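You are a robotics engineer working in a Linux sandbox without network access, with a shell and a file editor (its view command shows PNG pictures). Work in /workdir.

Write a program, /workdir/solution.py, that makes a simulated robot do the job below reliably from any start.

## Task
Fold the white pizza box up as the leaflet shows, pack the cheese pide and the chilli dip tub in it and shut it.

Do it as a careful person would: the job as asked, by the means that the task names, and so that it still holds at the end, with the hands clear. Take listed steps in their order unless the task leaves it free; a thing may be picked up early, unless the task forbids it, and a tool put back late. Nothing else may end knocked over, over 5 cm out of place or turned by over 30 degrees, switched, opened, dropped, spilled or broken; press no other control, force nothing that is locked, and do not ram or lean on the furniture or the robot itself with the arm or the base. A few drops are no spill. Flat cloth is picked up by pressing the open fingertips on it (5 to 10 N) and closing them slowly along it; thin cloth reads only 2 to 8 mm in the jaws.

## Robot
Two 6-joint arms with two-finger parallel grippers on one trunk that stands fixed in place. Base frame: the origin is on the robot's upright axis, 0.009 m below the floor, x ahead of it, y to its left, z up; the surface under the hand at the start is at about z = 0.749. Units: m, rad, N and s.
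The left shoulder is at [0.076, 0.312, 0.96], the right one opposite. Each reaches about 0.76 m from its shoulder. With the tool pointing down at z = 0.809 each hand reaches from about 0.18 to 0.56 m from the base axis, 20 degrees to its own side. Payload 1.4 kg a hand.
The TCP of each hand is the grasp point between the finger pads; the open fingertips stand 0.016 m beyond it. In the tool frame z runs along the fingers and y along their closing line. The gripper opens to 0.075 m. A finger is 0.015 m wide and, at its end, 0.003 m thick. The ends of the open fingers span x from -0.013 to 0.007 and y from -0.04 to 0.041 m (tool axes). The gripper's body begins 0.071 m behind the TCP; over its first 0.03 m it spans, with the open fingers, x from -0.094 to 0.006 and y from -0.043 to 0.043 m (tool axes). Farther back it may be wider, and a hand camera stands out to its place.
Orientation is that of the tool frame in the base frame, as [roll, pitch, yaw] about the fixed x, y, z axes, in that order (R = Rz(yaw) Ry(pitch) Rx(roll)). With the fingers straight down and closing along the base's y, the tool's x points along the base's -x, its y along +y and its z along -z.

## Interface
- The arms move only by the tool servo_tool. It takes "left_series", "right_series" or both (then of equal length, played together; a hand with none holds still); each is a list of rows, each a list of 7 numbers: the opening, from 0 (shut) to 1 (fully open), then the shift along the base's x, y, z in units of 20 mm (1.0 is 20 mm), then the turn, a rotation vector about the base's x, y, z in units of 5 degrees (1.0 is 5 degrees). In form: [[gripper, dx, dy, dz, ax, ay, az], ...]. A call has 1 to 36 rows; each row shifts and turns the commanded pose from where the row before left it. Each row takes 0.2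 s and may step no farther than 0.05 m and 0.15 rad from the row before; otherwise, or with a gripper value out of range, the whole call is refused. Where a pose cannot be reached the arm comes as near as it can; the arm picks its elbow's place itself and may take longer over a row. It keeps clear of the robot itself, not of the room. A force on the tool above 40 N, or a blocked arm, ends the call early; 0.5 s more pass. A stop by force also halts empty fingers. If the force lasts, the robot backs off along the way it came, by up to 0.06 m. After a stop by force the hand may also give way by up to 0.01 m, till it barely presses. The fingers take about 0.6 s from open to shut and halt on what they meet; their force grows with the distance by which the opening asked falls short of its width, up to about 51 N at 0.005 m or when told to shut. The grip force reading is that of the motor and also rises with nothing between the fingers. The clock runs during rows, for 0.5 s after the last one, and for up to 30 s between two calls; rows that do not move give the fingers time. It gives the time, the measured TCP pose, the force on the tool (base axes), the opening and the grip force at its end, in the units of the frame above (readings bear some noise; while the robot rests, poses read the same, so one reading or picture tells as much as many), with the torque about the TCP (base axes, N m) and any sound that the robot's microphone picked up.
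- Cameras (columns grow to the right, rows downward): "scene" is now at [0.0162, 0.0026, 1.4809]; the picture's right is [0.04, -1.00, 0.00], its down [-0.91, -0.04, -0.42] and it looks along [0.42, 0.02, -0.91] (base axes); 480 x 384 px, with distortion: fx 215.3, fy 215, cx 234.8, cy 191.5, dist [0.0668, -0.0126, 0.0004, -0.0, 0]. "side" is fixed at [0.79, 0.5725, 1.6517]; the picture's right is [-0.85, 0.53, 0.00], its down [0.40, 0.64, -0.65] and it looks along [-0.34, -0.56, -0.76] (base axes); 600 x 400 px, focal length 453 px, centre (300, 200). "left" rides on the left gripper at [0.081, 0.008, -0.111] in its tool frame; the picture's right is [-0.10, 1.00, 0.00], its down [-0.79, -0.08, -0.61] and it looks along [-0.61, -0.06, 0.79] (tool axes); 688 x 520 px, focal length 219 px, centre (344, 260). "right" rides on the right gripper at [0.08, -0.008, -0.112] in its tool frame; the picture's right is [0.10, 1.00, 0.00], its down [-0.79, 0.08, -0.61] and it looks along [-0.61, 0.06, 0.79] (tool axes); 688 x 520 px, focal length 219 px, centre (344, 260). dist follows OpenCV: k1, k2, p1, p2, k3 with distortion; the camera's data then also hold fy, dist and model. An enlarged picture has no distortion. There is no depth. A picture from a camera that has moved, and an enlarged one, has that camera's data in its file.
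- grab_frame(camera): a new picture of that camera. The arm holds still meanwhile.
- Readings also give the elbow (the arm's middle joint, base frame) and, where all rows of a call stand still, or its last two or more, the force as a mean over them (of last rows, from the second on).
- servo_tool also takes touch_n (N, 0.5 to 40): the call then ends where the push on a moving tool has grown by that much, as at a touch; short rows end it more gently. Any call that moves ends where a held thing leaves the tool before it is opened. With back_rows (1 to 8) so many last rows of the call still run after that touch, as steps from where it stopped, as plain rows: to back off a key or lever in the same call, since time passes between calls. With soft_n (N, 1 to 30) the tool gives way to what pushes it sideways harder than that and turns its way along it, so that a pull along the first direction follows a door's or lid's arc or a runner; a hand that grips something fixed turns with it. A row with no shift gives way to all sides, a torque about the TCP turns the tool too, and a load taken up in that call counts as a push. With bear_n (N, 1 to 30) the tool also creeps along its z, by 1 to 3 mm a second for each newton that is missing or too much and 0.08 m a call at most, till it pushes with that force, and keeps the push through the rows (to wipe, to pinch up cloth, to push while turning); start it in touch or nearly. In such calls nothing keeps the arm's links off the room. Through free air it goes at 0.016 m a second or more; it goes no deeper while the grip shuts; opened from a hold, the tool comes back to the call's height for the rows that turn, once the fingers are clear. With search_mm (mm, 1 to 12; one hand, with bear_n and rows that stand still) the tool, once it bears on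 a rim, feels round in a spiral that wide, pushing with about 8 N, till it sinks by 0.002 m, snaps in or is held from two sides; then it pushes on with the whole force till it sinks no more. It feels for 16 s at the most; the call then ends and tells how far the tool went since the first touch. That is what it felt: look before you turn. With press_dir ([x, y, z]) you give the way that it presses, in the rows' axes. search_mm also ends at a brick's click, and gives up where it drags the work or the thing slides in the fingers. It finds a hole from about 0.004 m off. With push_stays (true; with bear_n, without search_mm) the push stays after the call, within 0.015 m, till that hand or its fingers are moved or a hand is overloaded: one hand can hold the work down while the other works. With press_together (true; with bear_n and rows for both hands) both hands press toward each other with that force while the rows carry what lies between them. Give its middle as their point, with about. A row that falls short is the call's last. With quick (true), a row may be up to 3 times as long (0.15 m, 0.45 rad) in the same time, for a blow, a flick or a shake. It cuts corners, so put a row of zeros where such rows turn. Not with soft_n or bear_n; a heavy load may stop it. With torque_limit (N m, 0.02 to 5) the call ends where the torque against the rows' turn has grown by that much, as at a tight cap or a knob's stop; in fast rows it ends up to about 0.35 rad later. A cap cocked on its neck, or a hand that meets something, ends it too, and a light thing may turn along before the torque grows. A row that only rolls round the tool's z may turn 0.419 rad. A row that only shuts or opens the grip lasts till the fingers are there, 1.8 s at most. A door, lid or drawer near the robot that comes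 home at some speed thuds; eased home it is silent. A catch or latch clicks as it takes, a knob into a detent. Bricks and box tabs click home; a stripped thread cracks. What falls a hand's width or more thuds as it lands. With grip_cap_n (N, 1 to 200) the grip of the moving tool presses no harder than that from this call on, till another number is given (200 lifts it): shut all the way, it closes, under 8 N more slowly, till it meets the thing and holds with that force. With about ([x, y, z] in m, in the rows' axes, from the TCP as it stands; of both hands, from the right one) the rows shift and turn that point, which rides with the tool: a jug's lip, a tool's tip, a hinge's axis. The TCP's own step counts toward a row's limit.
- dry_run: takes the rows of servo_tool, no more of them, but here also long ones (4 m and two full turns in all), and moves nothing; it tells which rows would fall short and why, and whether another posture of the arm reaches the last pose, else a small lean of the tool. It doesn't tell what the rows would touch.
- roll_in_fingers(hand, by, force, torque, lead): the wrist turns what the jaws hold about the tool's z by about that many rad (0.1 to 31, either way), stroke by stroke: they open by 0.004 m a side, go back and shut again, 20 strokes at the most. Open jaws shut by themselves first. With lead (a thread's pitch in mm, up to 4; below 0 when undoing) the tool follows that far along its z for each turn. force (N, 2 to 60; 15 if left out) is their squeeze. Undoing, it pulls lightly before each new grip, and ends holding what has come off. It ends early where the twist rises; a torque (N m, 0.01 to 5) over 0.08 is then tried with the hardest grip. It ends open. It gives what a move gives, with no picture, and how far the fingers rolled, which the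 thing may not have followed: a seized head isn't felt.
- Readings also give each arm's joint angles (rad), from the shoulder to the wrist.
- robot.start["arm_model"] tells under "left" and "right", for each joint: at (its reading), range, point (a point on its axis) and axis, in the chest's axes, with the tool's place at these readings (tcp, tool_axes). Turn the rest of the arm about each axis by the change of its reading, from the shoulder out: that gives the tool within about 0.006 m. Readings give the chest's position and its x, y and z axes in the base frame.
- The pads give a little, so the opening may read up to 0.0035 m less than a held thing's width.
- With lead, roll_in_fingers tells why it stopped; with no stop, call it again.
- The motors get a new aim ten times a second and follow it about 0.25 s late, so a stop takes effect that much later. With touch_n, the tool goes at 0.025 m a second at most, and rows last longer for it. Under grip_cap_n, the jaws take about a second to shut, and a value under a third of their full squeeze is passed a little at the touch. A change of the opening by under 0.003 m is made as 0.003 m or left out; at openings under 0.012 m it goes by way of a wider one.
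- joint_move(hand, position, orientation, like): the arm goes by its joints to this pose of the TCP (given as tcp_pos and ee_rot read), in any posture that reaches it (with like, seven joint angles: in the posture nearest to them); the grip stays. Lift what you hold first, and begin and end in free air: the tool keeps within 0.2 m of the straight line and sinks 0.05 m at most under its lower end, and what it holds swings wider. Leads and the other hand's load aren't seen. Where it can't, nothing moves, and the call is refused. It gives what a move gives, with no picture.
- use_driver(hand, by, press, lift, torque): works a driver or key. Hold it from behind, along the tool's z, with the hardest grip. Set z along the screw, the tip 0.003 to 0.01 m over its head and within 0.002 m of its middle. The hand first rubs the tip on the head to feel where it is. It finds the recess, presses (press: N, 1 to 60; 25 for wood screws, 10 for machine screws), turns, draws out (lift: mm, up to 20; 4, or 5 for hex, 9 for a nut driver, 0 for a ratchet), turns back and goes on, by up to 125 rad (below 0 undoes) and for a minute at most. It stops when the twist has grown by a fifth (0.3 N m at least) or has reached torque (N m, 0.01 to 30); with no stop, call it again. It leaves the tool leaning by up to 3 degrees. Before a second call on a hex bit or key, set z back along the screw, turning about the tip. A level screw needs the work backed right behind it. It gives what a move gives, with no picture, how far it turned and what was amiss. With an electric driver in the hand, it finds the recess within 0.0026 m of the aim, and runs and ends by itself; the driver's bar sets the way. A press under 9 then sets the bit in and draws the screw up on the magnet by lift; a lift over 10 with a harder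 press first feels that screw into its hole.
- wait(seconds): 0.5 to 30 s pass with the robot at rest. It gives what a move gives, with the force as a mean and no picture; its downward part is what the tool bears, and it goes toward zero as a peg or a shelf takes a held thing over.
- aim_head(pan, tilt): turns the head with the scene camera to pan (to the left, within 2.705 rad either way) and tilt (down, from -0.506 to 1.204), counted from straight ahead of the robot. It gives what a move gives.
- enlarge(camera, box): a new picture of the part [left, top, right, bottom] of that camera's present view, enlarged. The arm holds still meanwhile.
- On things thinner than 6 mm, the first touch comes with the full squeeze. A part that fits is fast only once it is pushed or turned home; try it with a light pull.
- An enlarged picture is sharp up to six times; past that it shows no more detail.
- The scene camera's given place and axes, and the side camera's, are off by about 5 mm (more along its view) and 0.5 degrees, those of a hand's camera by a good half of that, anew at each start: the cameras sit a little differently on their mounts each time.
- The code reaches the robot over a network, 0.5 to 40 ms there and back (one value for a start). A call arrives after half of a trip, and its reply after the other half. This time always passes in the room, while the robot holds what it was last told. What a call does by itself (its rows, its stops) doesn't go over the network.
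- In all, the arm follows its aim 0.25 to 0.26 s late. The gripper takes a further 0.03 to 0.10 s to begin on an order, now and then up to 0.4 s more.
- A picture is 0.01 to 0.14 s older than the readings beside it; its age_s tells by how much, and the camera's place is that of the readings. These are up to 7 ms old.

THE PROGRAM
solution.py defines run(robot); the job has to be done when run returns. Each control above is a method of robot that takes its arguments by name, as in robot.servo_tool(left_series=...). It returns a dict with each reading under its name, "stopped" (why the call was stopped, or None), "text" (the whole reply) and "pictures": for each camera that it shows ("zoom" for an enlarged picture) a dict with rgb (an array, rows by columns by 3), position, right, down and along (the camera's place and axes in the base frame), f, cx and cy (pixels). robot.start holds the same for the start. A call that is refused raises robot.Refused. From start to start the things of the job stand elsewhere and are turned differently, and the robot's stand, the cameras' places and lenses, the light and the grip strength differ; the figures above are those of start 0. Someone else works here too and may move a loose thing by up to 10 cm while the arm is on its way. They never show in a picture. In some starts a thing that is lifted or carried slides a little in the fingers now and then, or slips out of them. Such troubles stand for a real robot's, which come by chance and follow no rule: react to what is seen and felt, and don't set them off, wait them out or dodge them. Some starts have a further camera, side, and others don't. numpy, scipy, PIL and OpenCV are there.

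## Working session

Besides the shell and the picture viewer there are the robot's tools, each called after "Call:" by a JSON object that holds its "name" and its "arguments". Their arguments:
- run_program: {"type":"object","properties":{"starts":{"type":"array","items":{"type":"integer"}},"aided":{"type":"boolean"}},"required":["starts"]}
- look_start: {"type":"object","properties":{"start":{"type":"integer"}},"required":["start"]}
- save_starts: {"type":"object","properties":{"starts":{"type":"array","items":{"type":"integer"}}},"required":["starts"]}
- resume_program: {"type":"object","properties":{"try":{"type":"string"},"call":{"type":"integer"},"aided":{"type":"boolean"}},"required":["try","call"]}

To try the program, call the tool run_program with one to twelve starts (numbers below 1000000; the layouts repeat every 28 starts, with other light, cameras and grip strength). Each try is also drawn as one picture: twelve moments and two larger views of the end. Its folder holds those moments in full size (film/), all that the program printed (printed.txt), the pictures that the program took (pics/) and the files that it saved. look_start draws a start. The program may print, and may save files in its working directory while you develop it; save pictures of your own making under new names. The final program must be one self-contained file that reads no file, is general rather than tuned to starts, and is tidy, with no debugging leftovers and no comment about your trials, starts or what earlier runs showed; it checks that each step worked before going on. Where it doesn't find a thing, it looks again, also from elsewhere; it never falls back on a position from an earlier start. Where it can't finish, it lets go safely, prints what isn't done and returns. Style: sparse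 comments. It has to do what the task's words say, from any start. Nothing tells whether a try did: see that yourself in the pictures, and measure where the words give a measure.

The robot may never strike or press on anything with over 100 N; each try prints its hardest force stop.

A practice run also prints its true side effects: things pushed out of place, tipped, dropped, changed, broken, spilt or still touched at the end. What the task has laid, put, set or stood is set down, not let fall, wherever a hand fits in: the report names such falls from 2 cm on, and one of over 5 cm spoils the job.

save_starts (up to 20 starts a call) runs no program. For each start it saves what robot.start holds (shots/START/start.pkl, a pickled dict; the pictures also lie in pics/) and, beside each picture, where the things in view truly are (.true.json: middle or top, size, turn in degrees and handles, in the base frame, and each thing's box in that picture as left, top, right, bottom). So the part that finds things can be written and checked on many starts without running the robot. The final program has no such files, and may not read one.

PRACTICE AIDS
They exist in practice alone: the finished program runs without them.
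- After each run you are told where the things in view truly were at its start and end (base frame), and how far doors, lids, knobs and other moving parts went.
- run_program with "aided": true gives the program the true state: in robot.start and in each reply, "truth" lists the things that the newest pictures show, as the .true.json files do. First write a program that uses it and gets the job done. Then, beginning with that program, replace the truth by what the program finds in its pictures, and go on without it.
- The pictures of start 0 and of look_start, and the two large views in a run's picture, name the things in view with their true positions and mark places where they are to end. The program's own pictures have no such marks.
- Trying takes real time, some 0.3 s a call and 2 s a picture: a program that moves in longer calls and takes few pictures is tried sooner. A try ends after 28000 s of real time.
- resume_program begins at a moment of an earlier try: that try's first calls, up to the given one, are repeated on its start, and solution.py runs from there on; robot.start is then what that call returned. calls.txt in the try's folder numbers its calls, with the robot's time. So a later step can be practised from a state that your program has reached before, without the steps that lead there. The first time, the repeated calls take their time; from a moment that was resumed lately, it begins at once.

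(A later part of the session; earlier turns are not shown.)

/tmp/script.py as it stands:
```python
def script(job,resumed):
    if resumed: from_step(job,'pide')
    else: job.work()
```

```bash
cd /workdir && sed -n 276,402p src/70_job.py
```

```text
        now = self.box[sided(hand.side, "side")]
        for flattest, y, back in product((55, 48, 42), (-10, -35, 15, 35, 52), (0, 12, 24)):
            path = Path(hand, self.box.pose, finger=1)

            def push(angles, part):
                for a in angles:
                    point = on_panel({"right side": a}, "right side", (155, y, 0))
                    force = np.interp(a, (15, 130, 150), (2, 4, 16)) * (part == "fold") * turn(-EY * rad(a))[:, 2]
                    path.to(point, attitude(0, np.clip(66 - 0.75 * a, 0, flattest), back), force=force, edge=0, part=part)

            if now > 25:
                path.to((175, y, 70), attitude(0, np.clip(80 - 0.75 * now, 0, flattest), back), OPEN)
                path.to((175, y, 15), part="down")
                push([now - 12], "down")
            else:
                roll_under(path, y, flattest)
            push(arc(max(now - 4, 15), angle), "fold")
            push(arc(angle, rest_after(angle) - 12, 12), "ease")
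            yield path.to((140, y, 70), part="leave")

    def stopping(self, hand, y, room):
        """Keep the blank from sliding toward this hand, but leave it free to tip."""
        angle = self.box[sided(hand.side, "side")]
        if angle < 25:
            return self.holding(hand, [(145, y)], 18, room)

        def path(lean, back):
            way = Path(hand, self.box.pose).to((165, y, 70), attitude(0, lean + 90 - angle, back), 0)
            way.to((134, y, 3), part="press").to((127, y, 2), speed=20).to((127, y, 0), force=(0, 0, -9))
            return way.to(force=(0, 0, 0), part="leave").to((140, y, 10)).to((165, y, 70))

        return room.best((path(*leans) for leans in product((24, 16, 32), (0, 12, 24))), touching=0.06)

    def fold_side(self, hand, angle):
        name, helper = sided(hand.side, "side"), self.other(hand)
        work = self.room(without=[name]).best(self.side_paths(hand, angle))
        room = self.room(work)
        hold = self.holding(helper, [(x, y) for x in (10, 35, 60) for y in (0, -30, 30)], 24, room)
        if self.box[name] > 25:
            self.approach(work, hold)
            self.play(work["down"], hold["press"])
        else:
            stop = self.stopping(helper, work.rows[0].point[1], room)
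            self.approach(work, stop)
            self.play(work["down"], stop["press"])
            self.play(work["under"])
            self.hand_over(stop, hold)
        self.follow(work["fold"], 23)
        self.call("wait", seconds=10)
        self.ease_off(work, hold)

    def ease_off(self, work, hold):
        self.play(work["ease"])
        self.play(work["leave"])
        self.play(hold["leave"])

    def ear_paths(self, hand, end, goal):
        """Pinch an ear and turn it about its crease; the paths that get nearest to the goal come first."""
        box, name, way = self.box.seen_from(hand.side), "right %s ear" % end, 1 if end == "back" else -1
        now, paths = box[name], []
        for skew, lean, (y, spin) in product((0, 28, 46), (0, -12, 12, -22), ((107, 0), (114, 180))):
            rotation = turn(EY * np.pi / 2) @ attitude(spin + 90 - 90 * way, 0, -way * lean)

            def at(angle, turned=None, rise=0):
                T, S = (box.folded({name: a}).frame_of(name) for a in (angle, angle if turned is None else turned))
                R = S[:3, :3] @ rotation
                return apply(T, mm(146, way * y, 1.5)) / MM - rise * R[:, 2], R

            angles = arc(now + skew, goal, 6)
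            angles = angles[Path(hand, self.box.pose, rows=[Row("", *at(a), 0, (0, 0, 0), 0) for a in angles]).solve()[3] > 0.12]
            if len(angles) < 2 or abs(angles[0] - now) > 52:
                continue
            first, last = angles[[0, -1]]
            path = Path(hand, self.box.pose).to(*at(now, first, 45), 36).to(*at(now, first), part="down")
            path.to(*at(first), 0, part="grip", speed=30).to()
            for a in arc(first, last, 14):
                path.to(*at(a), part="fold")
            for a in arc(last, max(rest_after(last) + 5, first), 14):
                path.to(*at(a), part="ease")
            rest = min(a, rest_after(last) + 8)
            path.to(*at(rest, a), 26, speed=30).to().to(*at(rest, a, 45), part="leave")
            paths.append((abs(goal - last) // 10, path))
        return [path for _, path in sorted(paths, key=lambda pair: pair[0])]

    def fold_ear(self, hand, end, angle):
        room = self.room(without=[sided(hand.side, end + " ear")])
        work = room.best(self.ear_paths(hand, end, angle), touching=0.04, enough=0.003)
        hold = self.holding(self.other(hand), [(x, y) for x in (30, 55, 80) for y in (0, -20, 20)], 16, self.room(work))
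        self.approach(work, hold)
        self.play(work["down"], hold["press"])
        self.play(work["grip"], grip_cap_n=40)
        self.play(work["fold"])
        self.call("wait", seconds=6)
        self.ease_off(work, hold)

    def tip_paths(self, hand, wall, angle):
        """Hold a side and stand the box on a wall that lies on the table, which folds that wall."""
        box, panel = self.box.seen_from(hand.side), PANELS[wall]
        y, leans = (16, (-20, -12)) if wall == "front" else (-34, (24, 16, 8))
        for goal, shift, lean in product((angle, angle - 6, angle - 12), (0.12, 0.15, 0.17, 0.09), leans):
            grip = box.frame_of("right side") @ frame(turn(EY * np.pi / 2) @ attitude(0, 0, lean), mm(140, y, 1.5))

            def at(a, rise=0):
                R = turn(-panel.axis * rad(a))
                T = frame(R, panel.pivot - R @ panel.pivot - shift * panel.out * np.interp(a, (15, 55, 90), (0, 1, 0.9))) @ grip
                return T[:3, 3] / MM + rise * EZ, T[:3, :3]

            path = Path(hand, self.box.pose).to(*at(0, 50), 36).to(*at(0), part="down")
            path.to(gap=0, part="grip", speed=30).to()
            for a in arc(0, goal):
                path.to(*at(a), force=(0, 0, -np.interp(a, (0, 20, 55, 75), (0, 2, 2, 7))), part="fold")
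            for a in arc(goal, 0):
                path.to(*at(a), force=(0, 0, -np.interp(a, (0, 25), (9, 0))), part="ease")
            yield path.to().to(force=(0, 0, 0)).to(gap=36, part="leave").to().to(*at(0, 50))

    def raise_wall(self, wall, angle):
        paths = (path for pair in zip(*(self.tip_paths(hand, wall, angle) for hand in self.hands)) for path in pair)
        work = self.room(without=["base"]).best(paths, enough=0.002)
        self.approach(work)
        self.play(work["down"])
        self.play(work["grip"], grip_cap_n=50)
        self.play(work["fold"])
        self.call("wait", seconds=8)
        self.play(work["ease"], grip_cap_n=7)
        self.play(work["leave"])

    def bracing(self, hand, room):
```

```bash
cd /workdir && cat src/50_motion.py src/20_arm.py
```

```text
OPEN = 75
FINGERTIP = 0.016
STIFFNESS = np.array([80, 80, 80, 10, 10, 10.0])
FLEX = 0.001 * np.array([1, 1, 1.5, 9, 13, 13])
Row = namedtuple("Row", "part point rotation gap force edge")


def attitude(spin=0, out=0, back=0, yaw=0):
    """The right hand's rotation: fingers down, camera to the front; spun, leant to the front and outward, yawed."""
    down = np.array([[0, -1, 0], [-1, 0, 0], [0, 0, -1.0]])
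    return turn(EZ * rad(yaw)) @ turn(EY * rad(out)) @ turn(EX * rad(back)) @ turn(EZ * rad(spin)) @ down


class Path:
    """The way of a fingertip (finger 1 or -1) or of the middle between both (0), in mm from an origin.

    It is written for the box's right side and mirrored for its left."""

    def __init__(self, hand, origin, finger=0, side=None, rows=()):
        self.hand, self.origin, self.finger, self.side = hand, origin, finger, side or hand.side
        self.rows, self.axes = list(rows), origin[:3, :3] * [self.side, 1, 1]

    def to(self, point=None, rotation=None, gap=None, force=None, edge=None, part=None, speed=80):
        goal = Row(part, point, rotation, gap, force, edge)
        last = self.rows[-1] if self.rows else Row("start", point, rotation, gap, (0, 0, 0), edge or 0)
        goal = Row(*(a if b is None else b for a, b in zip(last, goal)))
        spin = rotvec(goal.rotation @ last.rotation.T)
        way = max(norm(np.subtract(goal.point, last.point)), 100 * norm(spin), abs(goal.gap - last.gap) / 2)
        count = int(np.ceil(max(way / (0.2 * speed), norm(np.subtract(goal.force, last.force)) / 5, 1)))
        for t in np.arange(1, count + 1) / count:
            point, gap, force, edge = (np.multiply(last[i], 1 - t) + np.multiply(goal[i], t) for i in (1, 3, 4, 5))
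            self.rows.append(Row(goal.part, point, turn(t * spin) @ last.rotation, gap, force, edge))
        return self

    def pick(self, rows):
        return Path(self.hand, self.origin, self.finger, self.side, rows)

    def __getitem__(self, part):
        return self.pick([row for row in self.rows if row.part == part])

    def place(self, pose):
        """Where the fingertip is now, in mm from a pose."""
        tip = np.array([MM * self.rows[-1].edge, -self.side * self.finger * self.hand.gap / 2, FINGERTIP])
        return apply(inverse(pose) @ self.hand.pose(), tip) / MM

    def solve(self):
        """For each row: joint angles, their offsets that give the force, the opening, and the margin of reach."""
        _, points, rotations, gaps, forces, edges = map(np.array, zip(*self.rows))
        points = self.origin[:3, 3] + MM * points @ self.axes.T
        rotations = self.axes @ rotations * [1, self.side, 1]
        tips = np.c_[MM * edges, -self.side * self.finger * MM * gaps / 2, np.full(len(gaps), FINGERTIP)]
        q, margin = self.hand.joints_for(frame(rotations, points) @ frame(np.eye(3), -tips))
        tool, pivots, joint_axes = self.hand.chain(q)
        push = dot(np.cross(joint_axes, apply(tool, tips)[:, None] - pivots), (forces @ self.axes.T)[:, None])
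        push *= 1 / STIFFNESS + FLEX
        return q, push, MM * gaps, np.minimum(margin, self.hand.solve(self.hand.chain(q + push)[0])[1])


class Hand(Arm):
    """An arm with its present readings and orders."""

    def __init__(self, start, name):
        super().__init__(start, name)
        self.read(start)
        self.aim, self.opening, self.trim = self.q, self.gap, np.zeros(6)
        self.astray, self.gains = False, (1, 1, 1)
        self.mount = inverse(self.chain(self.q)[0]) @ View(start["pictures"][name]).given
        self.home = self.solve(frame(attitude(-90 - 50 * self.side), self.shoulder + mm(150, -210 * self.side, 20)))[0]

    def read(self, reply):
        rotation = Rotation.from_euler("xyz", reply[self.name + "_ee_rot"]).as_matrix()
        self.q = self.solve(frame(rotation, reply[self.name + "_tcp_pos"]))[0]
        self.gap = reply[self.name + "_finger_gap"]

    def bent(self):
        return self.q - FLEX * STIFFNESS * (self.aim - self.q)

    def pose(self):
        return self.true_pose(self.bent())

    def tip(self):
        return apply(self.pose(), FINGERTIP * EZ)

    def force(self):
        """The push of the fingertips, from how far each joint trails its aim."""
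        tool, pivots, axes = self.chain(self.q)
        friction = np.array([0.7, 1.2, 1.2, 0.12, 0.1, 0.06])
        levers = np.cross(axes, apply(tool, FINGERTIP * EZ) - pivots) / friction[:, None]
        return np.linalg.lstsq(levers, STIFFNESS * (self.aim - self.q) / friction, rcond=None)[0]

    def rows_to(self, aims, gaps):
        poses = self.chain(np.r_[[self.aim], aims])[0]
        steps = difference(poses[1:], poses[:-1]) / np.repeat([0.02, rad(5)], 3)
        return np.c_[np.clip(gaps / (MM * OPEN), 0, 1), steps]


def off_trunk(hand, q, gaps):
    """How far the arm keeps from the plate that it stands on, both truly and as its motors read it."""
    centres, radii, _ = hand.balls(q, gaps)
    as_read = apply((hand.chain(q)[0] @ inverse(hand.true_pose(q)))[:, None], centres)
    beyond = np.maximum(np.r_[centres + mm(12, 0, 0), as_read] - hand.shoulder - mm(90, 0, -75), 0)
    return np.hypot(beyond[..., 0], beyond[..., 2]) - radii - 0.016


class Room:
    """What the arms have to keep clear of."""

    def __init__(self, table, points, arms=()):
        self.table, self.tree = table, cKDTree(points)
        self.arms = [(cKDTree(c[:, r == size].reshape(-1, 3)), size) for c, r, _ in arms for size in np.unique(r)]

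    def slack(self, hand, q, gaps, touching=0.0):
        """The least room to spare on the way through these postures; so much of the fingers' ends may touch things."""
        states = np.c_[q, gaps]
        way = np.r_[0, np.cumsum(norm(np.diff(states, axis=0) * [0.45, 0.35, 0.3, 0.2, 0.15, 0.1, 0.5], axis=1) + 1e-6)]
        states = between(states, way, np.r_[way[::-2], np.arange(0, way[-1], 0.015)])
        q, gaps = states[:, :6], states[:, 6]
        centres, radii, heights = hand.balls(q, gaps)
        body = heights > touching
        near = np.minimum(self.tree.query(centres[:, body], distance_upper_bound=0.07)[0], centres[:, body, 2] - self.table)
        slacks = [near - radii[body] - 0.002, off_trunk(hand, q, gaps)]
        slacks += [tree.query(centres, distance_upper_bound=0.1)[0] - radii - size - 0.024 for tree, size in self.arms]
        return min(s.min() for s in slacks)

    def best(self, paths, touching=0.02, enough=0.006, part=None):
        """The first of these paths that leaves enough room (in one part, if named), or else the roomiest."""
        best, most = None, -0.003
        paths = numbered(paths)  #dev
        for path in paths:
            q, push, gaps, margin = (path[part] if part else path).solve()
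            slack = 0.1 * (margin.min() - 0.06)
            if slack > most:
                slack = min(slack, off_trunk(path.hand, q + push, gaps).min(), self.slack(path.hand, q, gaps, touching))
            if slack > most:
                best, most = path, slack
            if slack >= enough:
                break
        if best is None:
            why(self, touching)  #dev
            raise Failed("no way for the hand within reach")
        log("    plan", best.hand.name, round(most * 1000), "#%d" % best.number)  #dev
        return best


def sweep(path):
    q, push, gaps, _ = path.pick(path.rows[::-2]).solve()
    return path.hand.balls(np.r_[q, q + push], np.r_[gaps, gaps])


def padded(rows, count):
    return rows[np.minimum(np.arange(count), len(rows) - 1)]


class Rig:
    """Moves both arms."""

    def __init__(self, robot):
        self.robot = robot
        self.left, self.right = self.hands = [Hand(robot.start, name) for name in ("left", "right")]
        self.clicks = 0

    def other(self, hand):
        return self.left if hand is self.right else self.right

    def call(self, tool, **arguments):
        reply = getattr(self.robot, tool)(**arguments)
        for hand in self.hands:
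            hand.read(reply)
        self.clicks += "".join(re.findall(r"heard:.*", reply["text"])).count("click")
        return reply

    def send(self, orders, **options):
        """Play joint aims and openings, given for each hand that moves."""
        count = max(len(aims) for aims, _ in orders.values())
        orders = {hand: np.c_[np.r_[[hand.aim], padded(aims, count)], np.r_[hand.opening, padded(gaps, count)]]
                  for hand, (aims, gaps) in orders.items()}
        rows = np.array([hand.rows_to(o[1:, :6], o[1:, 6]) for hand, o in orders.items()])
        splits = 1 + np.maximum(norm(rows[..., 1:4], axis=-1) / 2.3, norm(rows[..., 4:], axis=-1) / 1.6).max(0) // 1
        times = np.concatenate([i + np.arange(1, n + 1) / n for i, n in enumerate(splits)])
        for chunk in np.array_split(times, -(-len(times) // 36)):
            parts = {hand: between(o, range(count + 1), chunk) for hand, o in orders.items()}
            series = {hand.name + "_series": hand.rows_to(p[:, :6], p[:, 6]).tolist() for hand, p in parts.items()}
            reply = self.call("servo_tool", **series, **options)
            for hand, part in parts.items():
                hand.aim, hand.opening = part[-1, :6], part[-1, 6]
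            if reply["stopped"] or "out of reach" in reply["text"]:
                rest = {hand: (np.array([hand.aim]), np.array([hand.opening])) for hand in self.hands}
                for hand in self.hands if reply["stopped"] else parts:
                    hand.aim = hand.q
                slip = re.search(r"row (\d+).*held thing left", reply["stopped"] or "")
                if not slip:
                    for hand in parts:
                        hand.trim, hand.astray = np.zeros(6), True
                    raise Failed("the arm stopped short: %s" % (reply["stopped"] or "out of reach"))
                first = int(np.ceil(chunk[min(int(slip[1]), len(chunk)) - 1]))
                return self.send({**rest, **{hand: (o[first:, :6], o[first:, 6]) for hand, o in orders.items()}})

    def play(self, *paths, leeway=0.022, **options):
        """Play paths together, and check that the hands get there; they may trail where they fold or drag."""
        orders, goals = {}, {}
        for path in paths:
            hand, (q, push, gaps, _) = path.hand, path.solve()
            orders[hand] = (q + push + np.outer(0.5 ** np.arange(1, len(q) + 1), hand.trim), gaps)
            goals[path], hand.trim = apply(hand.true_pose(q[-1]), FINGERTIP * EZ), np.zeros(6)
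        self.send(orders, **options)
        trace(self, paths)  #dev
        for path, goal in goals.items():
            if norm(path.hand.tip() - goal) > (0.05 if path.rows[-1].part in ("fold", "drag") else leeway):
                raise Failed("the %s hand is held up" % path.hand.name)

    def follow(self, path, most):
        """Play row by row, pushing harder (up to so many newtons) while the hand lags. Tells if it got to the end."""
        hand, (q, push, gaps, _) = path.hand, path.solve()
        i = stalls = extra = 0
        while i < len(q) and stalls < 8:
            force = path.axes @ path.rows[i].force
            extra = np.clip(extra, -norm(force), most - norm(force))
            hand.trim = push[i] * extra / norm(force)
            self.send({hand: (np.clip([q[i] + push[i] + hand.trim], *(hand.limits + [0.02, -0.02]).T), gaps[[i]])})
            trace(self, [path], i)  #dev
            lag = (apply(hand.true_pose(q[i]), FINGERTIP * EZ) - hand.tip()) @ unit(force) / MM
            extra += np.clip((0.35 + 0.15 * stalls) * lag, -3, 3)
            i, stalls = (i + 1, 0) if lag < (1.5 if i < len(q) - 1 else 0.8) else (i, stalls + 1)
        trace(self, [path])  #dev
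        return i >= len(q) - 1

    def route(self, hand, goal, gap, room):
        """Joint aims from where the hand is to a posture, over the things in the room."""
        def raised(q, rise, retreat):
            T = hand.chain(q)[0]
            inward = unit((hand.shoulder - T[:3, 3]) * [1, 1, 0])
            for back in np.arange(retreat, 0.2, 0.02):
                via, margin = hand.solve(nudged(T, np.r_[rise * EZ + back * inward, 0, 0, 0]))
                if rise and margin > 0.04:
                    return via
            return q

        best, most = None, -np.inf
        for rise, retreat in product((0, 0.04, 0.08, 0.13, 0.2), (0, 0.06)):
            ends = [q if norm(q - hand.home) < 0.1 else raised(q, rise, retreat) for q in (hand.aim, goal)]
            corners = [hand.aim, *ends, goal]
            legs = [np.linspace(a, b, 1 + int(np.ceil(abs((b - a) * [12, 12, 12, 9, 9, 7.5]).max())))[1:]
                    for a, b in zip(corners, corners[1:])]
            aims = np.vstack(legs + [goal])
            slack = room.slack(hand, aims, np.full(len(aims), max(gap, hand.opening)))
            if slack > most + 0.002:
                best, most = aims, slack
            if slack > 0.012:
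                break
        return best

    def travel(self, room, *paths, **options):
        """Bring each hand to where its path starts."""
        orders = {}
        for path in paths:
            q, _, gaps, _ = path["start"].solve()
            aims = self.route(path.hand, q[0], gaps[0], room)
            orders[path.hand] = (aims, np.linspace(path.hand.opening, gaps[0], len(aims) + 1)[1:])
        self.send(orders, **options)

    def park(self, room, *hands):
        away = [hand for hand in hands or self.hands if norm(hand.aim - hand.home) > 0.01]
        if away:
            self.send({hand: (self.route(hand, hand.home, 0, room), np.array([hand.opening])) for hand in away})
        for hand in away:
            if hand.astray:
                T = hand.chain(hand.home)[0]
                self.call("joint_move", hand=hand.name, position=T[:3, 3].tolist(),
                          orientation=Rotation.from_matrix(T[:3, :3]).as_euler("xyz").tolist())
                hand.astray = False


class Arm:
    """Kinematics and shape of one arm, as its motors read it and as it truly stands."""

    OFFSET, UPPER, FORE, CRANK, LINK = 0.02, 0.264, 0.2522, 0.2401, 0.074
    KNUCKLE = mm(-44, 0, -166.3)
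    # Errors: joint zeros, joint sag per N m, shoulder mount, camera mount.
    USUAL = np.r_[[0] * 6, 0.001, 0.0015, 0.008, 0.013, [0] * 12]
    SPREAD = np.r_[[0.05] * 6, 0.002, 0.003, 0.006, 0.006, [0.008] * 3, [0.015] * 3, [0.003] * 3, [0.006] * 3]

    def __init__(self, start, name):
        model = start["arm_model"][name]
        self.name = name
        self.side = 1 if name == "right" else -1
        self.shoulder = np.r_[model["point"][0][:2], start["chest position"][2]]
        self.limits = np.delete(model["range"], 2, axis=0)
        self.errors = self.USUAL.copy()
        self.sightings = []

    def chain(self, q):
        """The tool's pose, and a point and the direction of each joint's axis."""
        q1, q2, q3, q4, q5, q6 = np.moveaxis(np.asarray(q)[..., None], -2, 0)
        out = heading(-q1[..., 0])
        across = np.cross(EZ, out)

        def link(angle):
            return out * np.sin(angle) + EZ * np.cos(angle)

        pitch = q2 + q3 + q4
        root = self.shoulder + self.OFFSET * out
        elbow = root + self.UPPER * link(q2)
        wrist = elbow + self.FORE * link(q2 + q3 - self.CRANK)
        knuckle = wrist + self.LINK * link(pitch)
        swing = link(pitch - np.pi / 2)
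        z = link(pitch) * np.sin(q5) - across * np.cos(q5)
        x = np.cross(z, swing) * np.sin(q6) - swing * np.cos(q6)
        R = np.stack([x, np.cross(z, x), z], -1)
        points = np.stack([self.shoulder + 0 * out, root, elbow, wrist, knuckle, knuckle], -2)
        axes = np.stack([0 * out - EZ, across, across, across, swing, -z], -2)
        return frame(R, knuckle - R @ self.KNUCKLE), points, axes

    def solve(self, T):
        """Joint angles for a pose as read, and their margin (negative out of reach)."""
        x, z = T[..., :3, 0], T[..., :3, 2]
        knuckle = apply(T, self.KNUCKLE) - self.shoulder
        out = heading(bearing(knuckle))
        q5 = np.arccos(np.clip(dot(z, np.cross(out, EZ)), -1, 1))
        pitch = np.arctan2(dot(z, out), z[..., 2]) % (2 * np.pi)
        reach = dot(knuckle, out) - self.OFFSET - self.LINK * np.sin(pitch)
        height = knuckle[..., 2] - self.LINK * np.cos(pitch)
        stretch = (reach ** 2 + height ** 2 - self.UPPER ** 2 - self.FORE ** 2) / (2 * self.UPPER * self.FORE)
        bend = np.arccos(np.clip(stretch, -1, 1))
        q2 = np.arctan2(reach, height) - np.arctan2(self.FORE * np.sin(bend), self.UPPER + self.FORE * np.cos(bend))
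        q3 = bend + self.CRANK
        swing = EZ * np.sin(pitch)[..., None] - out * np.cos(pitch)[..., None]
        q6 = np.arctan2(dot(x, np.cross(z, swing)), -dot(x, swing))
        q = np.stack([-bearing(knuckle), q2, q3, pitch - q2 - q3, q5, q6], -1)
        margin = np.minimum(q - self.limits[:, 0], self.limits[:, 1] - q).min(-1)
        return q, np.minimum(margin, 2 * (0.95 - stretch))

    def load(self, q):
        T, p, axes = self.chain(q)
        p = np.moveaxis(p, -2, 0)
        centres = [(p[1] + p[2]) / 2, (p[2] + p[3]) / 2, p[4] + 0.04 * axes[..., 4, :],
                   p[4] + 0.035 * T[..., :3, 2], p[4] + 0.075 * T[..., :3, 2]]
        parts = list(zip([12.7, 9.8, 4.4, 3.9, 6.9], centres))
        levers = np.stack([sum(w * (c - p[j]) for w, c in parts[j - 1:]) for j in range(1, 5)], -2)
        return np.cross(levers, axes[..., 1:5, :])[..., 2]

    def true_pose(self, q, errors=None):
        e = self.errors if errors is None else errors
        bent = q + e[:6]
        bent[..., 1:5] += e[6:10] * self.load(q)
        mount = frame(np.eye(3), self.shoulder)
        return mount @ twist(e[10:16]) @ inverse(mount) @ self.chain(bent)[0]

    def joints_for(self, goal):
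        """Joint readings at which the tool truly has this pose, and their margin."""
        asked = goal
        for _ in range(4):
            q = self.solve(asked)[0]
            asked = goal @ inverse(self.true_pose(q)) @ self.chain(q)[0]
        return self.solve(asked)

    def calibrate(self):
        """Fit the errors to the sightings: (joints, camera on tool, box in camera, true box, weights)."""
        q, mounts, seen, true, weights = map(np.array, zip(*self.sightings))

        def residuals(x):
            e = self.USUAL + x * self.SPREAD
            misses = difference(self.true_pose(q, e) @ mounts @ twist(e[16:]) @ seen, true)
            return np.r_[(np.einsum("nij,nj->ni", weights, misses) * trust[:, None]).ravel(), x]

        trust = np.ones(len(q))
        x = (self.errors - self.USUAL) / self.SPREAD
        for _ in range(4):
            fit = least_squares(residuals, x, max_nfev=4)
            x = fit.x
            misses = norm(fit.fun[:-len(x)].reshape(-1, 6), axis=1) / trust
            trust = 1 / np.hypot(1, misses / max(3, np.median(misses)))
        self.errors = self.USUAL + x * self.SPREAD
        return misses

    def balls(self, q, gaps):
        """Balls that fill the arm at each posture: centres, radii, and height above the fingertips."""
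        rows = []
        for finger in (1, -1):
            for z, back, r in ((14, -8, 2), (7, -11, 3), (0, -14, 4), (-8, -18, 5), (-17, -23, 6), (-30, -32, 8),
                               (-45, -48, 11), (-60, -92, 12)):
                rows += [(x, finger * r, z, r, finger) for x in np.linspace(6 - r, back + r, 3 if z > -50 else 5)]
        rows += [(x, y, -83, 12, 0) for x in np.linspace(-6, -82, 4) for y in (-31, 0, 31)]
        rows += [(-44, 0, z, 30, 0) for z in np.linspace(-110, -175, 4)]
        rows += [(x, -self.side * x / 10, -125, 7, 0) for x in range(0, 71, 14)] + [(90, -9 * self.side, -123, 18, 0)]
        rows = np.array(rows, float)
        T, p, axes = self.chain(q)
        true = self.true_pose(q)
        hand = apply(true[:, None], MM * rows[:, :3] + np.multiply.outer(np.outer(gaps, rows[:, 4]) / 2, EY))
        hump = p[:, 2] + 0.05 * np.cross(unit(p[:, 3] - p[:, 2]), axes[:, 2])
        links = [p[:, 4] + s * axes[:, 4] for s in (0.04, 0.06)] + [p[:, 3] + s * axes[:, 3] for s in (-0.015, 0.015)]
        links += list(np.linspace(p[:, 3], hump, 8)) + list(np.linspace(p[:, 2], p[:, 1], 7)[:4])
        links = apply((true @ inverse(T))[:, None], np.stack(links, 1))
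        count = links.shape[1]
        return (np.concatenate([hand, links], 1), MM * np.r_[rows[:, 3], [30] * count],
                MM * np.r_[16 - rows[:, 2], [250] * count])
```

```bash
cd /workdir && cat src/60_bench.py dev/dev.py; cat dev/script.py; cat tools/build tools/final
```

```text
Thing = namedtuple("Thing", "name find foot height size grip")
TUB = Thing("tub", find_tub, 0.0, 0.032, (0.025, 0.025), 8)
PIDE = Thing("pide", find_pide, 0.005, 0.017, (0.095, 0.027), 4.5)
BLANK_MIDDLE = mm(0, 54, 0)


class Bench(Rig):
    """Keeps track of the things on the table."""

    def __init__(self, robot):
        super().__init__(robot)
        self.table = self.left.shoulder[2] - 0.22
        self.correction, self.gains = np.eye(4), (1, 1, 1)
        self.box = self.wide = None
        self.places = {}
        self.clutter = np.zeros((1, 3))

    def room(self, *paths, without=(), extra=()):
        points = [self.clutter, *extra]
        if self.box and "base" not in without:
            points.append(self.box.cloud(without))
        for thing, pose in self.places.items():
            if thing.name not in without:
                points.append(apply(pose, heading(np.arange(0, 6.2, 0.15)) * (*thing.size, 0) + thing.height * EZ))
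        return Room(self.table, np.vstack(points), [sweep(path) for path in paths])

    def scene(self):
        self.wide = View(self.robot.grab_frame(camera="scene")["pictures"]["scene"], self.correction, self.gains)
        return self.wide

    def close_up(self, points, border=12):
        pixels = self.wide.project(points)
        size = self.wide.white.shape[::-1]
        corners = np.clip([pixels.min(0) - border, pixels.max(0) + border], 0, size).astype(int)
        reply = self.robot.enlarge(camera="scene", box=corners.ravel().tolist())
        return View(reply["pictures"]["zoom"], self.correction, self.gains)

    def hand_view(self, hand):
        self.call("wait", seconds=0.5)
        view = View(self.robot.grab_frame(camera=hand.name)["pictures"][hand.name], gains=hand.gains)
        view.pose = hand.true_pose(hand.q) @ hand.mount @ twist(hand.errors[16:])
        return view

    def first_look(self):
        """Find the flat blank, which then serves as the gauge for the table and the head's camera."""
        self.park(self.room())
        for pan in (0, 0.3, -0.3):
            self.call("aim_head", pan=pan, tilt=1.1)
            view = self.scene()
            fit = fit_box(view, find_blank(view, self.table), [0.02] * 3 + [0, 0, 0.1], reaches=(4, 3, 2, 2))
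            if fit.count > 220:
                break
        else:
            raise Failed("the flat box is not in sight")
        self.gains = white_balance(view, fit.box)
        seen = fit_box(self.close_up(fit.box.cloud()), fit.box, [0.01] * 3 + [0.008, 0.008, 0.03]).box
        self.box = Box(level(seen.centre, seen.yaw))
        self.correction = self.box.pose @ inverse(seen.pose)
        self.table = self.box.centre[2]

    def look(self, **ranges):
        """With the hands away, find the box again, and the angles of the panels named."""
        self.park(self.room())
        box, fits = self.box, []
        for span in (0, 0.07, 0.14):
            if span:
                box = best_move(self.scene(), self.box, slides(self.box, span, 23), 0.008)
            view = self.close_up(np.r_[box.cloud(), box.folded({name: ends[0] for name, ends in ranges.items()}).cloud()])
            fits.append(find_box(view, box, ranges))
            keep_look(self, box, ranges)  #dev
            if fits[-1].share > 0.62:
                break
        fit = max(fits, key=lambda fit: fit.share)
        if fit.share < 0.42:
            raise Failed("the box is not in sight")
        self.box = fit.box
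        compare(self, fit, view)  #dev
        return self.box

    def spot(self, thing, view, near):
        """The pose of a thing's foot, if the view shows it near a point."""
        foot = np.r_[near[:2], self.table + thing.foot]
        pose = thing.find(Plan(view, foot + thing.height * EZ, 0.12 + thing.size[0], 0.0015))
        return None if pose is None else pose @ level(-thing.height * EZ, 0.0)

    def search(self, thing):
        """Sightings of a thing: from the head, and then from the hands, held over the table."""
        top = self.table + thing.foot + thing.height
        plan = whole_table(self.scene(), top)
        for _ in range(4):
            guess = thing.find(plan)
            if guess is not None:
                yield self.spot(thing, self.close_up(apply(guess, 0.13 * heading(np.arange(8.0)))), guess[:3, 3])
                plan.rgb[norm(plan.points - guess[:3, 3], axis=-1) < 0.015] = 0
        for (x, y), hand in product(((330, 380), (300, 520), (100, 400)), self.hands):
            room, origin = self.room(), level(top * EZ, rad(-90))
            self.travel(room, room.best(Path(hand, origin).to((x, y, 210), attitude(0, 0, back), OPEN) for back in (0, 15, 30)))
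            view, below = self.hand_view(hand), hand.tip()
            self.park(room)
            yield self.spot(thing, view, below)

    def locate(self, thing):
        self.park(self.room())
        for pose in self.search(thing):
            if pose is not None:
                self.places[thing] = pose
                found(self, thing)  #dev
                return pose
        raise Failed("the %s is not in sight" % thing.name)

    def survey(self):
        """Map the free table and what stands on it, but for the box and the tub."""
        tub, view = apply(self.locate(TUB), TUB.height / 2 * EZ), self.wide
        self.plan = plan = whole_table(view, self.table)
        flat = plan.points.reshape(-1, 3)
        card = np.isfinite(self.box.depths(view.eye, flat).min(0)).reshape(plan.green.shape)
        free = (plan.green > 0.5) | (plan.distance_to(card) < 0.012)
        free |= norm(np.cross(unit(plan.points - view.eye), tub - view.eye), axis=-1) < 0.042
        free = cv2.medianBlur(free.astype(np.uint8), 5)
        labels = cv2.connectedComponents(free)[1]
        cloth = (labels == plan.at(labels, self.box.centre)) & (plan.distance_to(plan.green > 0.5) < -0.005)
        hull = cv2.convexHull(cv2.findNonZero(cloth.astype(np.uint8)))
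        self.overhang = plan.distance_to(cv2.fillConvexPoly(0 * free, hull, 1) > 0)
        taken = (free == 0) & (self.overhang < -0.025) & (plan.points[..., 0] > 0.2)
        self.space = plan.distance_to(taken)
        self.clutter = np.r_[[np.zeros(3)], plan.points[taken] + np.outer(np.where(self.space[taken] < -0.02, 0.028, 0.007), EZ)]

    def sight(self, hand):
        """Tell if a hand's camera finds the box in its place, and learn from that how the arm truly stands."""
        view = self.hand_view(hand)
        known = len(hand.sightings) > 5
        loose = [name for name in NAMES if carries("back", name) and self.box["back"] > 3]
        guess = best_move(view, self.box, slides(self.box, 0.06, 13) if known else camera_turns(view, 7), 0.008)
        near = fit_box(view, self.box, [0.005] * 3 + [0.02] * 3, loose, (6, 4, 3, 2, 2))
        far = fit_box(view, guess, [0.02] * 3 + [0.1] * 3, loose, (12, 8, 5, 3, 2, 2))
        fit = far if far.count > (1.25 if known else 1) * near.count else near
        moved = norm(apply(self.box.pose @ inverse(fit.box.pose), hand.tip()) - hand.tip())
        log("    sight", hand.name, near.count, far.count, round(moved * 1000, 1))  #dev
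        if fit.count < 80 or moved > (0.008 if known else 0.04):
            return fit.count >= 60 and moved < 0.014
        if not hand.sightings:
            hand.gains = white_balance(view, fit.box)
        doubt = fit.doubt + np.diag([0.0004] * 3 + [0.002] * 3) ** 2
        hand.sightings.append((hand.q, hand.mount, inverse(view.pose) @ fit.box.pose,
                               self.box.pose, np.linalg.cholesky(inverse(doubt)).T))
        hand.calibrate()
        return True

    def calibrate(self):
        stances = [((90, -40, 110), 0, 0, 10), ((150, -40, 70), 0, 45, 0), ((130, -90, 60), 0, 10, 25),
                   ((40, -90, 70), 90, 0, 0), ((90, -20, 90), 90, 25, 15), ((120, 0, 70), 140, 10, 10),
                   ((20, -40, 60), 45, 15, 10), ((60, -30, 70), -45, 10, 20), ((130, -60, 60), -20, 0, 0),
                   ((90, 30, 130), 30, 30, 35)]
        for hand in self.hands:
            if len(hand.sightings) > 6:
                continue
            middle = np.clip(apply(self.box.pose, BLANK_MIDDLE), [0.42, -0.06, 0], [0.44, 0.06, 1])
            for point, spin, out, back in stances:
                room = self.room()
                self.travel(room, room.best(Path(hand, level(middle, rad(-90))).to(point, attitude(spin, out + a, back + b), OPEN)
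                                            for a, b in ((0, 0), (10, 10), (0, -15), (20, 20), (20, -20), (-20, 0))))
                self.sight(hand)
            self.park(self.room())
            if len(hand.sightings) <= 6:
                hand.sightings = []
                raise Failed("the %s hand's camera does not find the box" % hand.name)


import pickle,os,time,traceback,json,glob
np.set_printoptions(precision=3,suppress=True,linewidth=200)
LOG=open('log.txt','w');FINE=open('fine.txt','w')
def log(*a): print(*a,file=LOG,flush=True);print(*a,file=FINE,flush=True)
TRUE={'front wall':'front','wall top':'rim','inner wall':'inner','back wall':'back','right lid wing':'right wing','left lid wing':'left wing','lid flap':'flap'}
def short(n): return ''.join(w[0] for w in n.split()).upper().replace('E','') if ' ' in n else n
class Spy:
    def __init__(s,robot): s.robot=robot;s.start=robot.start;s.Refused=robot.Refused;s.n=0;s.T={};s.note(s.start)
    def note(s,r):
        s.fresh=set()
        if 'time_s' in r: s.r=r
        if 'zoom' in r.get('pictures',{}): s.zoom=r['pictures']['zoom']
        for t in r.get('truth') or []:
            n=t['name'].replace('white pizza box ','');s.T[TRUE.get(n,n)]=t;s.fresh.add(TRUE.get(n,n))
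    def __getattr__(s,n):
        def f(**k):
            s.n+=1;r=getattr(s.robot,n)(**k);s.note(r)
            extra=[l for l in r['text'].split('\n') if l and not l.startswith(('left_','right_','chest','head','time_s','left joints allow','right joints allow','stops so'))]
            if extra and n=='servo_tool': log('   !!',s.n,' | '.join(extra)[:260])
            return r
        return f
def state(job):
    T=job.robot.T;b=T.get('white pizza box')
    if not b: return ''
    was=job.__dict__.setdefault('shown',{});a=''
    for n in NAMES:
        if n in T and abs(T[n]['now']-was.get(n,0))>1.9: was[n]=T[n]['now'];a+=f" {short(n)}={T[n]['now']:.0f}"
    p=np.r_[np.array(b['centre'])*1000,b['yaw'],b['tilt']]
    if abs(p-was.setdefault('box',p)).max()>1.9: a+=f" box+{(p-was['box']).round().astype(int)}";was['box']=p
    return a
def trace(job,paths,i=None):
    out=[]
    for p in paths:
        h=p.hand;r=p.rows[-1 if i is None else min(i,len(p.rows)-1)];M=p.origin[:3,:3]*[p.side,1,1]
        at=(apply(h.pose(),[MM*r.edge,-p.side*p.finger*h.gap/2,FINGERTIP])-p.origin[:3,3])@M/MM
        I=lambda v:' '.join(str(int(x)) for x in np.round(v))
        out.append(f"{h.name[0]}.{r.part} ({I(at)}) e({I(at-r.point)}) F({I(h.force()@M)})"+(f" g{h.gap*1000:.0f}" if abs(h.gap/MM-r.gap)>1 else ''))
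    if i is None: log('    ',*out,state(job))
    else:
        keep=dict(job.__dict__.get('shown',{}));print('       ',i,*out,state(job),file=FINE);job.shown=keep
def compare(job,fit,view):
    T=job.robot.T;b=fit.box;t=T.get('white pizza box')
    log('   look',job.robot.n,f"{fit.count}/{len(b.outline(view.eye)[0])}",(b.centre[:2]*1000).round(),round(deg(b.yaw)),((b.centre-t['centre'])[:2]*1000).round() if t else '',*[f"{short(n)}={b[n]:.0f}"+(f"/{T[n]['now']:.0f}"+'?'*(n not in job.robot.fresh) if n in T else '') for n in NAMES if b[n]>10 or T.get(n,{}).get('now',0)>5])
def found(job,thing):
    t=job.robot.T.get({'tub':'chilli dip tub','pide':'cheese pide'}[thing.name]);P=job.places[thing]
    log('   found',thing.name,(P[:2,3]*1000).round(),round(deg(bearing(P[:3,0]))),*(((P[:2,3]-t['centre'][:2])*1000).round(),t['yaw'],t['tilt']) if t else '')
def keep_look(job,box,ranges):
    pickle.dump((job.robot.zoom,job.correction,job.gains,box.pose,box.angles,ranges,{k:v for k,v in job.robot.T.items()},job.robot.fresh),open(f'look{job.robot.n}.pkl','wb'))
def pack(job):
    d={k:v for k,v in job.__dict__.items() if k not in('robot','hands','left','right')}
    d['places']={k.name:v for k,v in job.places.items()}
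    for k,v in d.items():
        if isinstance(v,(Box,View,Plan)): d[k]=('obj',type(v).__name__,v.__dict__)
    return d,[h.__dict__ for h in job.hands],job.robot.n,job.robot.r['time_s']
def unpack(robot,f):
    d,H,n,_=pickle.load(open(f,'rb'));job=Packer.__new__(Packer);job.robot=robot;robot.n=n;job.clicks=0
    def make(c,dd): o=object.__new__(globals()[c]);o.__dict__.update(dd);return o
    for k,v in d.items(): setattr(job,k,make(*v[1:]) if isinstance(v,tuple) and len(v)==3 and isinstance(v[0],str) else v)
    job.places={dict(tub=TUB,pide=PIDE)[k]:v for k,v in d['places'].items()} if 'places' in d else {TUB:level(d['tub']-.032*EZ,0.)}
    job.left,job.right=job.hands=[make('Hand',h) for h in H];return job
def checkpoint(job,tag):
    pickle.dump(pack(job),open(f'cp{job.robot.n}_{job.robot.r["time_s"]:.0f}.pkl','wb'));log('== CP',job.robot.n,tag,'t',round(job.robot.r['time_s']),'real',round(time.time()-T0))
T0=time.time()
def oops():
    import sys;e=sys.exc_info()[1];log('ERROR',repr(e),[(f.name,f.lineno) for f in traceback.extract_tb(e.__traceback__)[2:]])
def run(robot):
    robot=Spy(robot);t=robot.start['time_s']
    if t>1:
        f=glob.glob(f'/workdir/runs/{FROM}_*.pkl')[0];log('resume',f);job=unpack(robot,f)
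    else: job=Packer(robot)
    try: script(job,t>1)
    except Exception: oops()
def snap(job,*hands):
    for h in hands: job.robot.grab_frame(camera=getattr(h,'name',h))
TRIED=[]
def numbered(paths):
    TRIED.clear()
    for i,p in enumerate(paths): p.number=i;TRIED.append(p);yield p
def why(room,touching,n=6):
    for p in TRIED[::max(1,len(TRIED)//n)|1]:
        rows=p.rows[::-2];q,push,g,m=p.pick(rows).solve();c,r,h=p.hand.balls(q,g);b=np.maximum(c-p.hand.shoulder-mm(90,0,-75),0);big=9*(h<=touching)
        D=dict(things=room.tree.query(c)[0]-r-.002+big,table=c[...,2]-room.table-r-.002+big,plate=np.hypot(b[...,0],b[...,2])-r-.016)
        if room.arms: D['arm']=np.min([t.query(c)[0]-r-s-.024 for t,s in room.arms],0)
        w=lambda d:np.unravel_index(d.argmin(),d.shape)
        log('  why',p.number,p.hand.name,*(['reach',round(m.min(),2),rows[m.argmin()].part,q[m.argmin()].round(2)] if m.min()<.1 else []),*[f"{k} {d.min()*1000:.0f} {rows[w(d)[0]].part} h{h[w(d)[1]]*1000:.0f}" for k,d in D.items() if d.min()<.004])
def from_step(job,first,last=None):
    """run work() from the step with this name (nth=..) on"""
    orig=job.achieve;st={'on':False}
    def ach(task,*a,**k):
        st["on"]|=task.endswith(first)
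        if st['on'] and last and last in task: raise Failed('stop here')
        if st['on']: orig(task,*a,**k)
    Packer.achieve_=Packer.achieve;orig=job.achieve_;Packer.achieve=lambda s,*a,**k:ach(*a,**k);job.work()
def by_rows(job,*parts):
    old=Packer.play
    def play(s,*paths,**k):
        if paths[0].rows[0].part in parts:
            for i in range(max(len(p.rows) for p in paths)): old(s,*[p.pick([p.rows[min(i,len(p.rows)-1)]]) for p in paths],**k)
        else: old(s,*paths,**k)
    Packer.play=play
FROM='071_start7/cp347'
def script(job,resumed):
    self=job
    work = self.room(without=["back"]).best(self.wing_paths(self.left,152), touching=0.03)
    hold = self.anchoring(self.other(work.hand), self.room(work))
    self.approach(hold, work)
    self.play(work["down"], hold["press"])
    self.play(hold["grip"], grip_cap_n=40)
    def z(): self.robot.enlarge(camera='left',box=[240,130,460,300]);log('grip',self.robot.r['left_finger_force'],self.robot.r['left_finger_gap'])
    z()
    self.play(work["grip"], grip_cap_n=9);z()
    self.play(work["lift"]);z()
    last=work.pick(work["lift"].rows[-1:])
    self.play(last.pick(last.rows).to().to().to(), grip_cap_n=45);z()
    self.play(last.pick(last.rows).to().to().to(), grip_cap_n=200);z()
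    self.play(last.pick(last.rows).to(gap=12).to().to(gap=0).to().to());z()
#!/bin/sh
cd /workdir; cat > dev/script.py; cat src/[1-8]*.py dev/dev.py dev/script.py > solution.py; python3 -m py_compile solution.py
#!/bin/bash
cd /workdir; cat src/*.py | grep -v '#dev$' | cat -s | python3 -c "
import sys,re
s=sys.stdin.read()
s=re.sub(r'\n+(?=(def|class) )','\n\n\n',s)
s=re.sub(r'(\n    [^\n]*)\n+(?=[A-Za-z])',r'\1\n\n\n',s)
open('solution.py','w').write(s.rstrip()+'\n');compile(s,'s','exec')"
```

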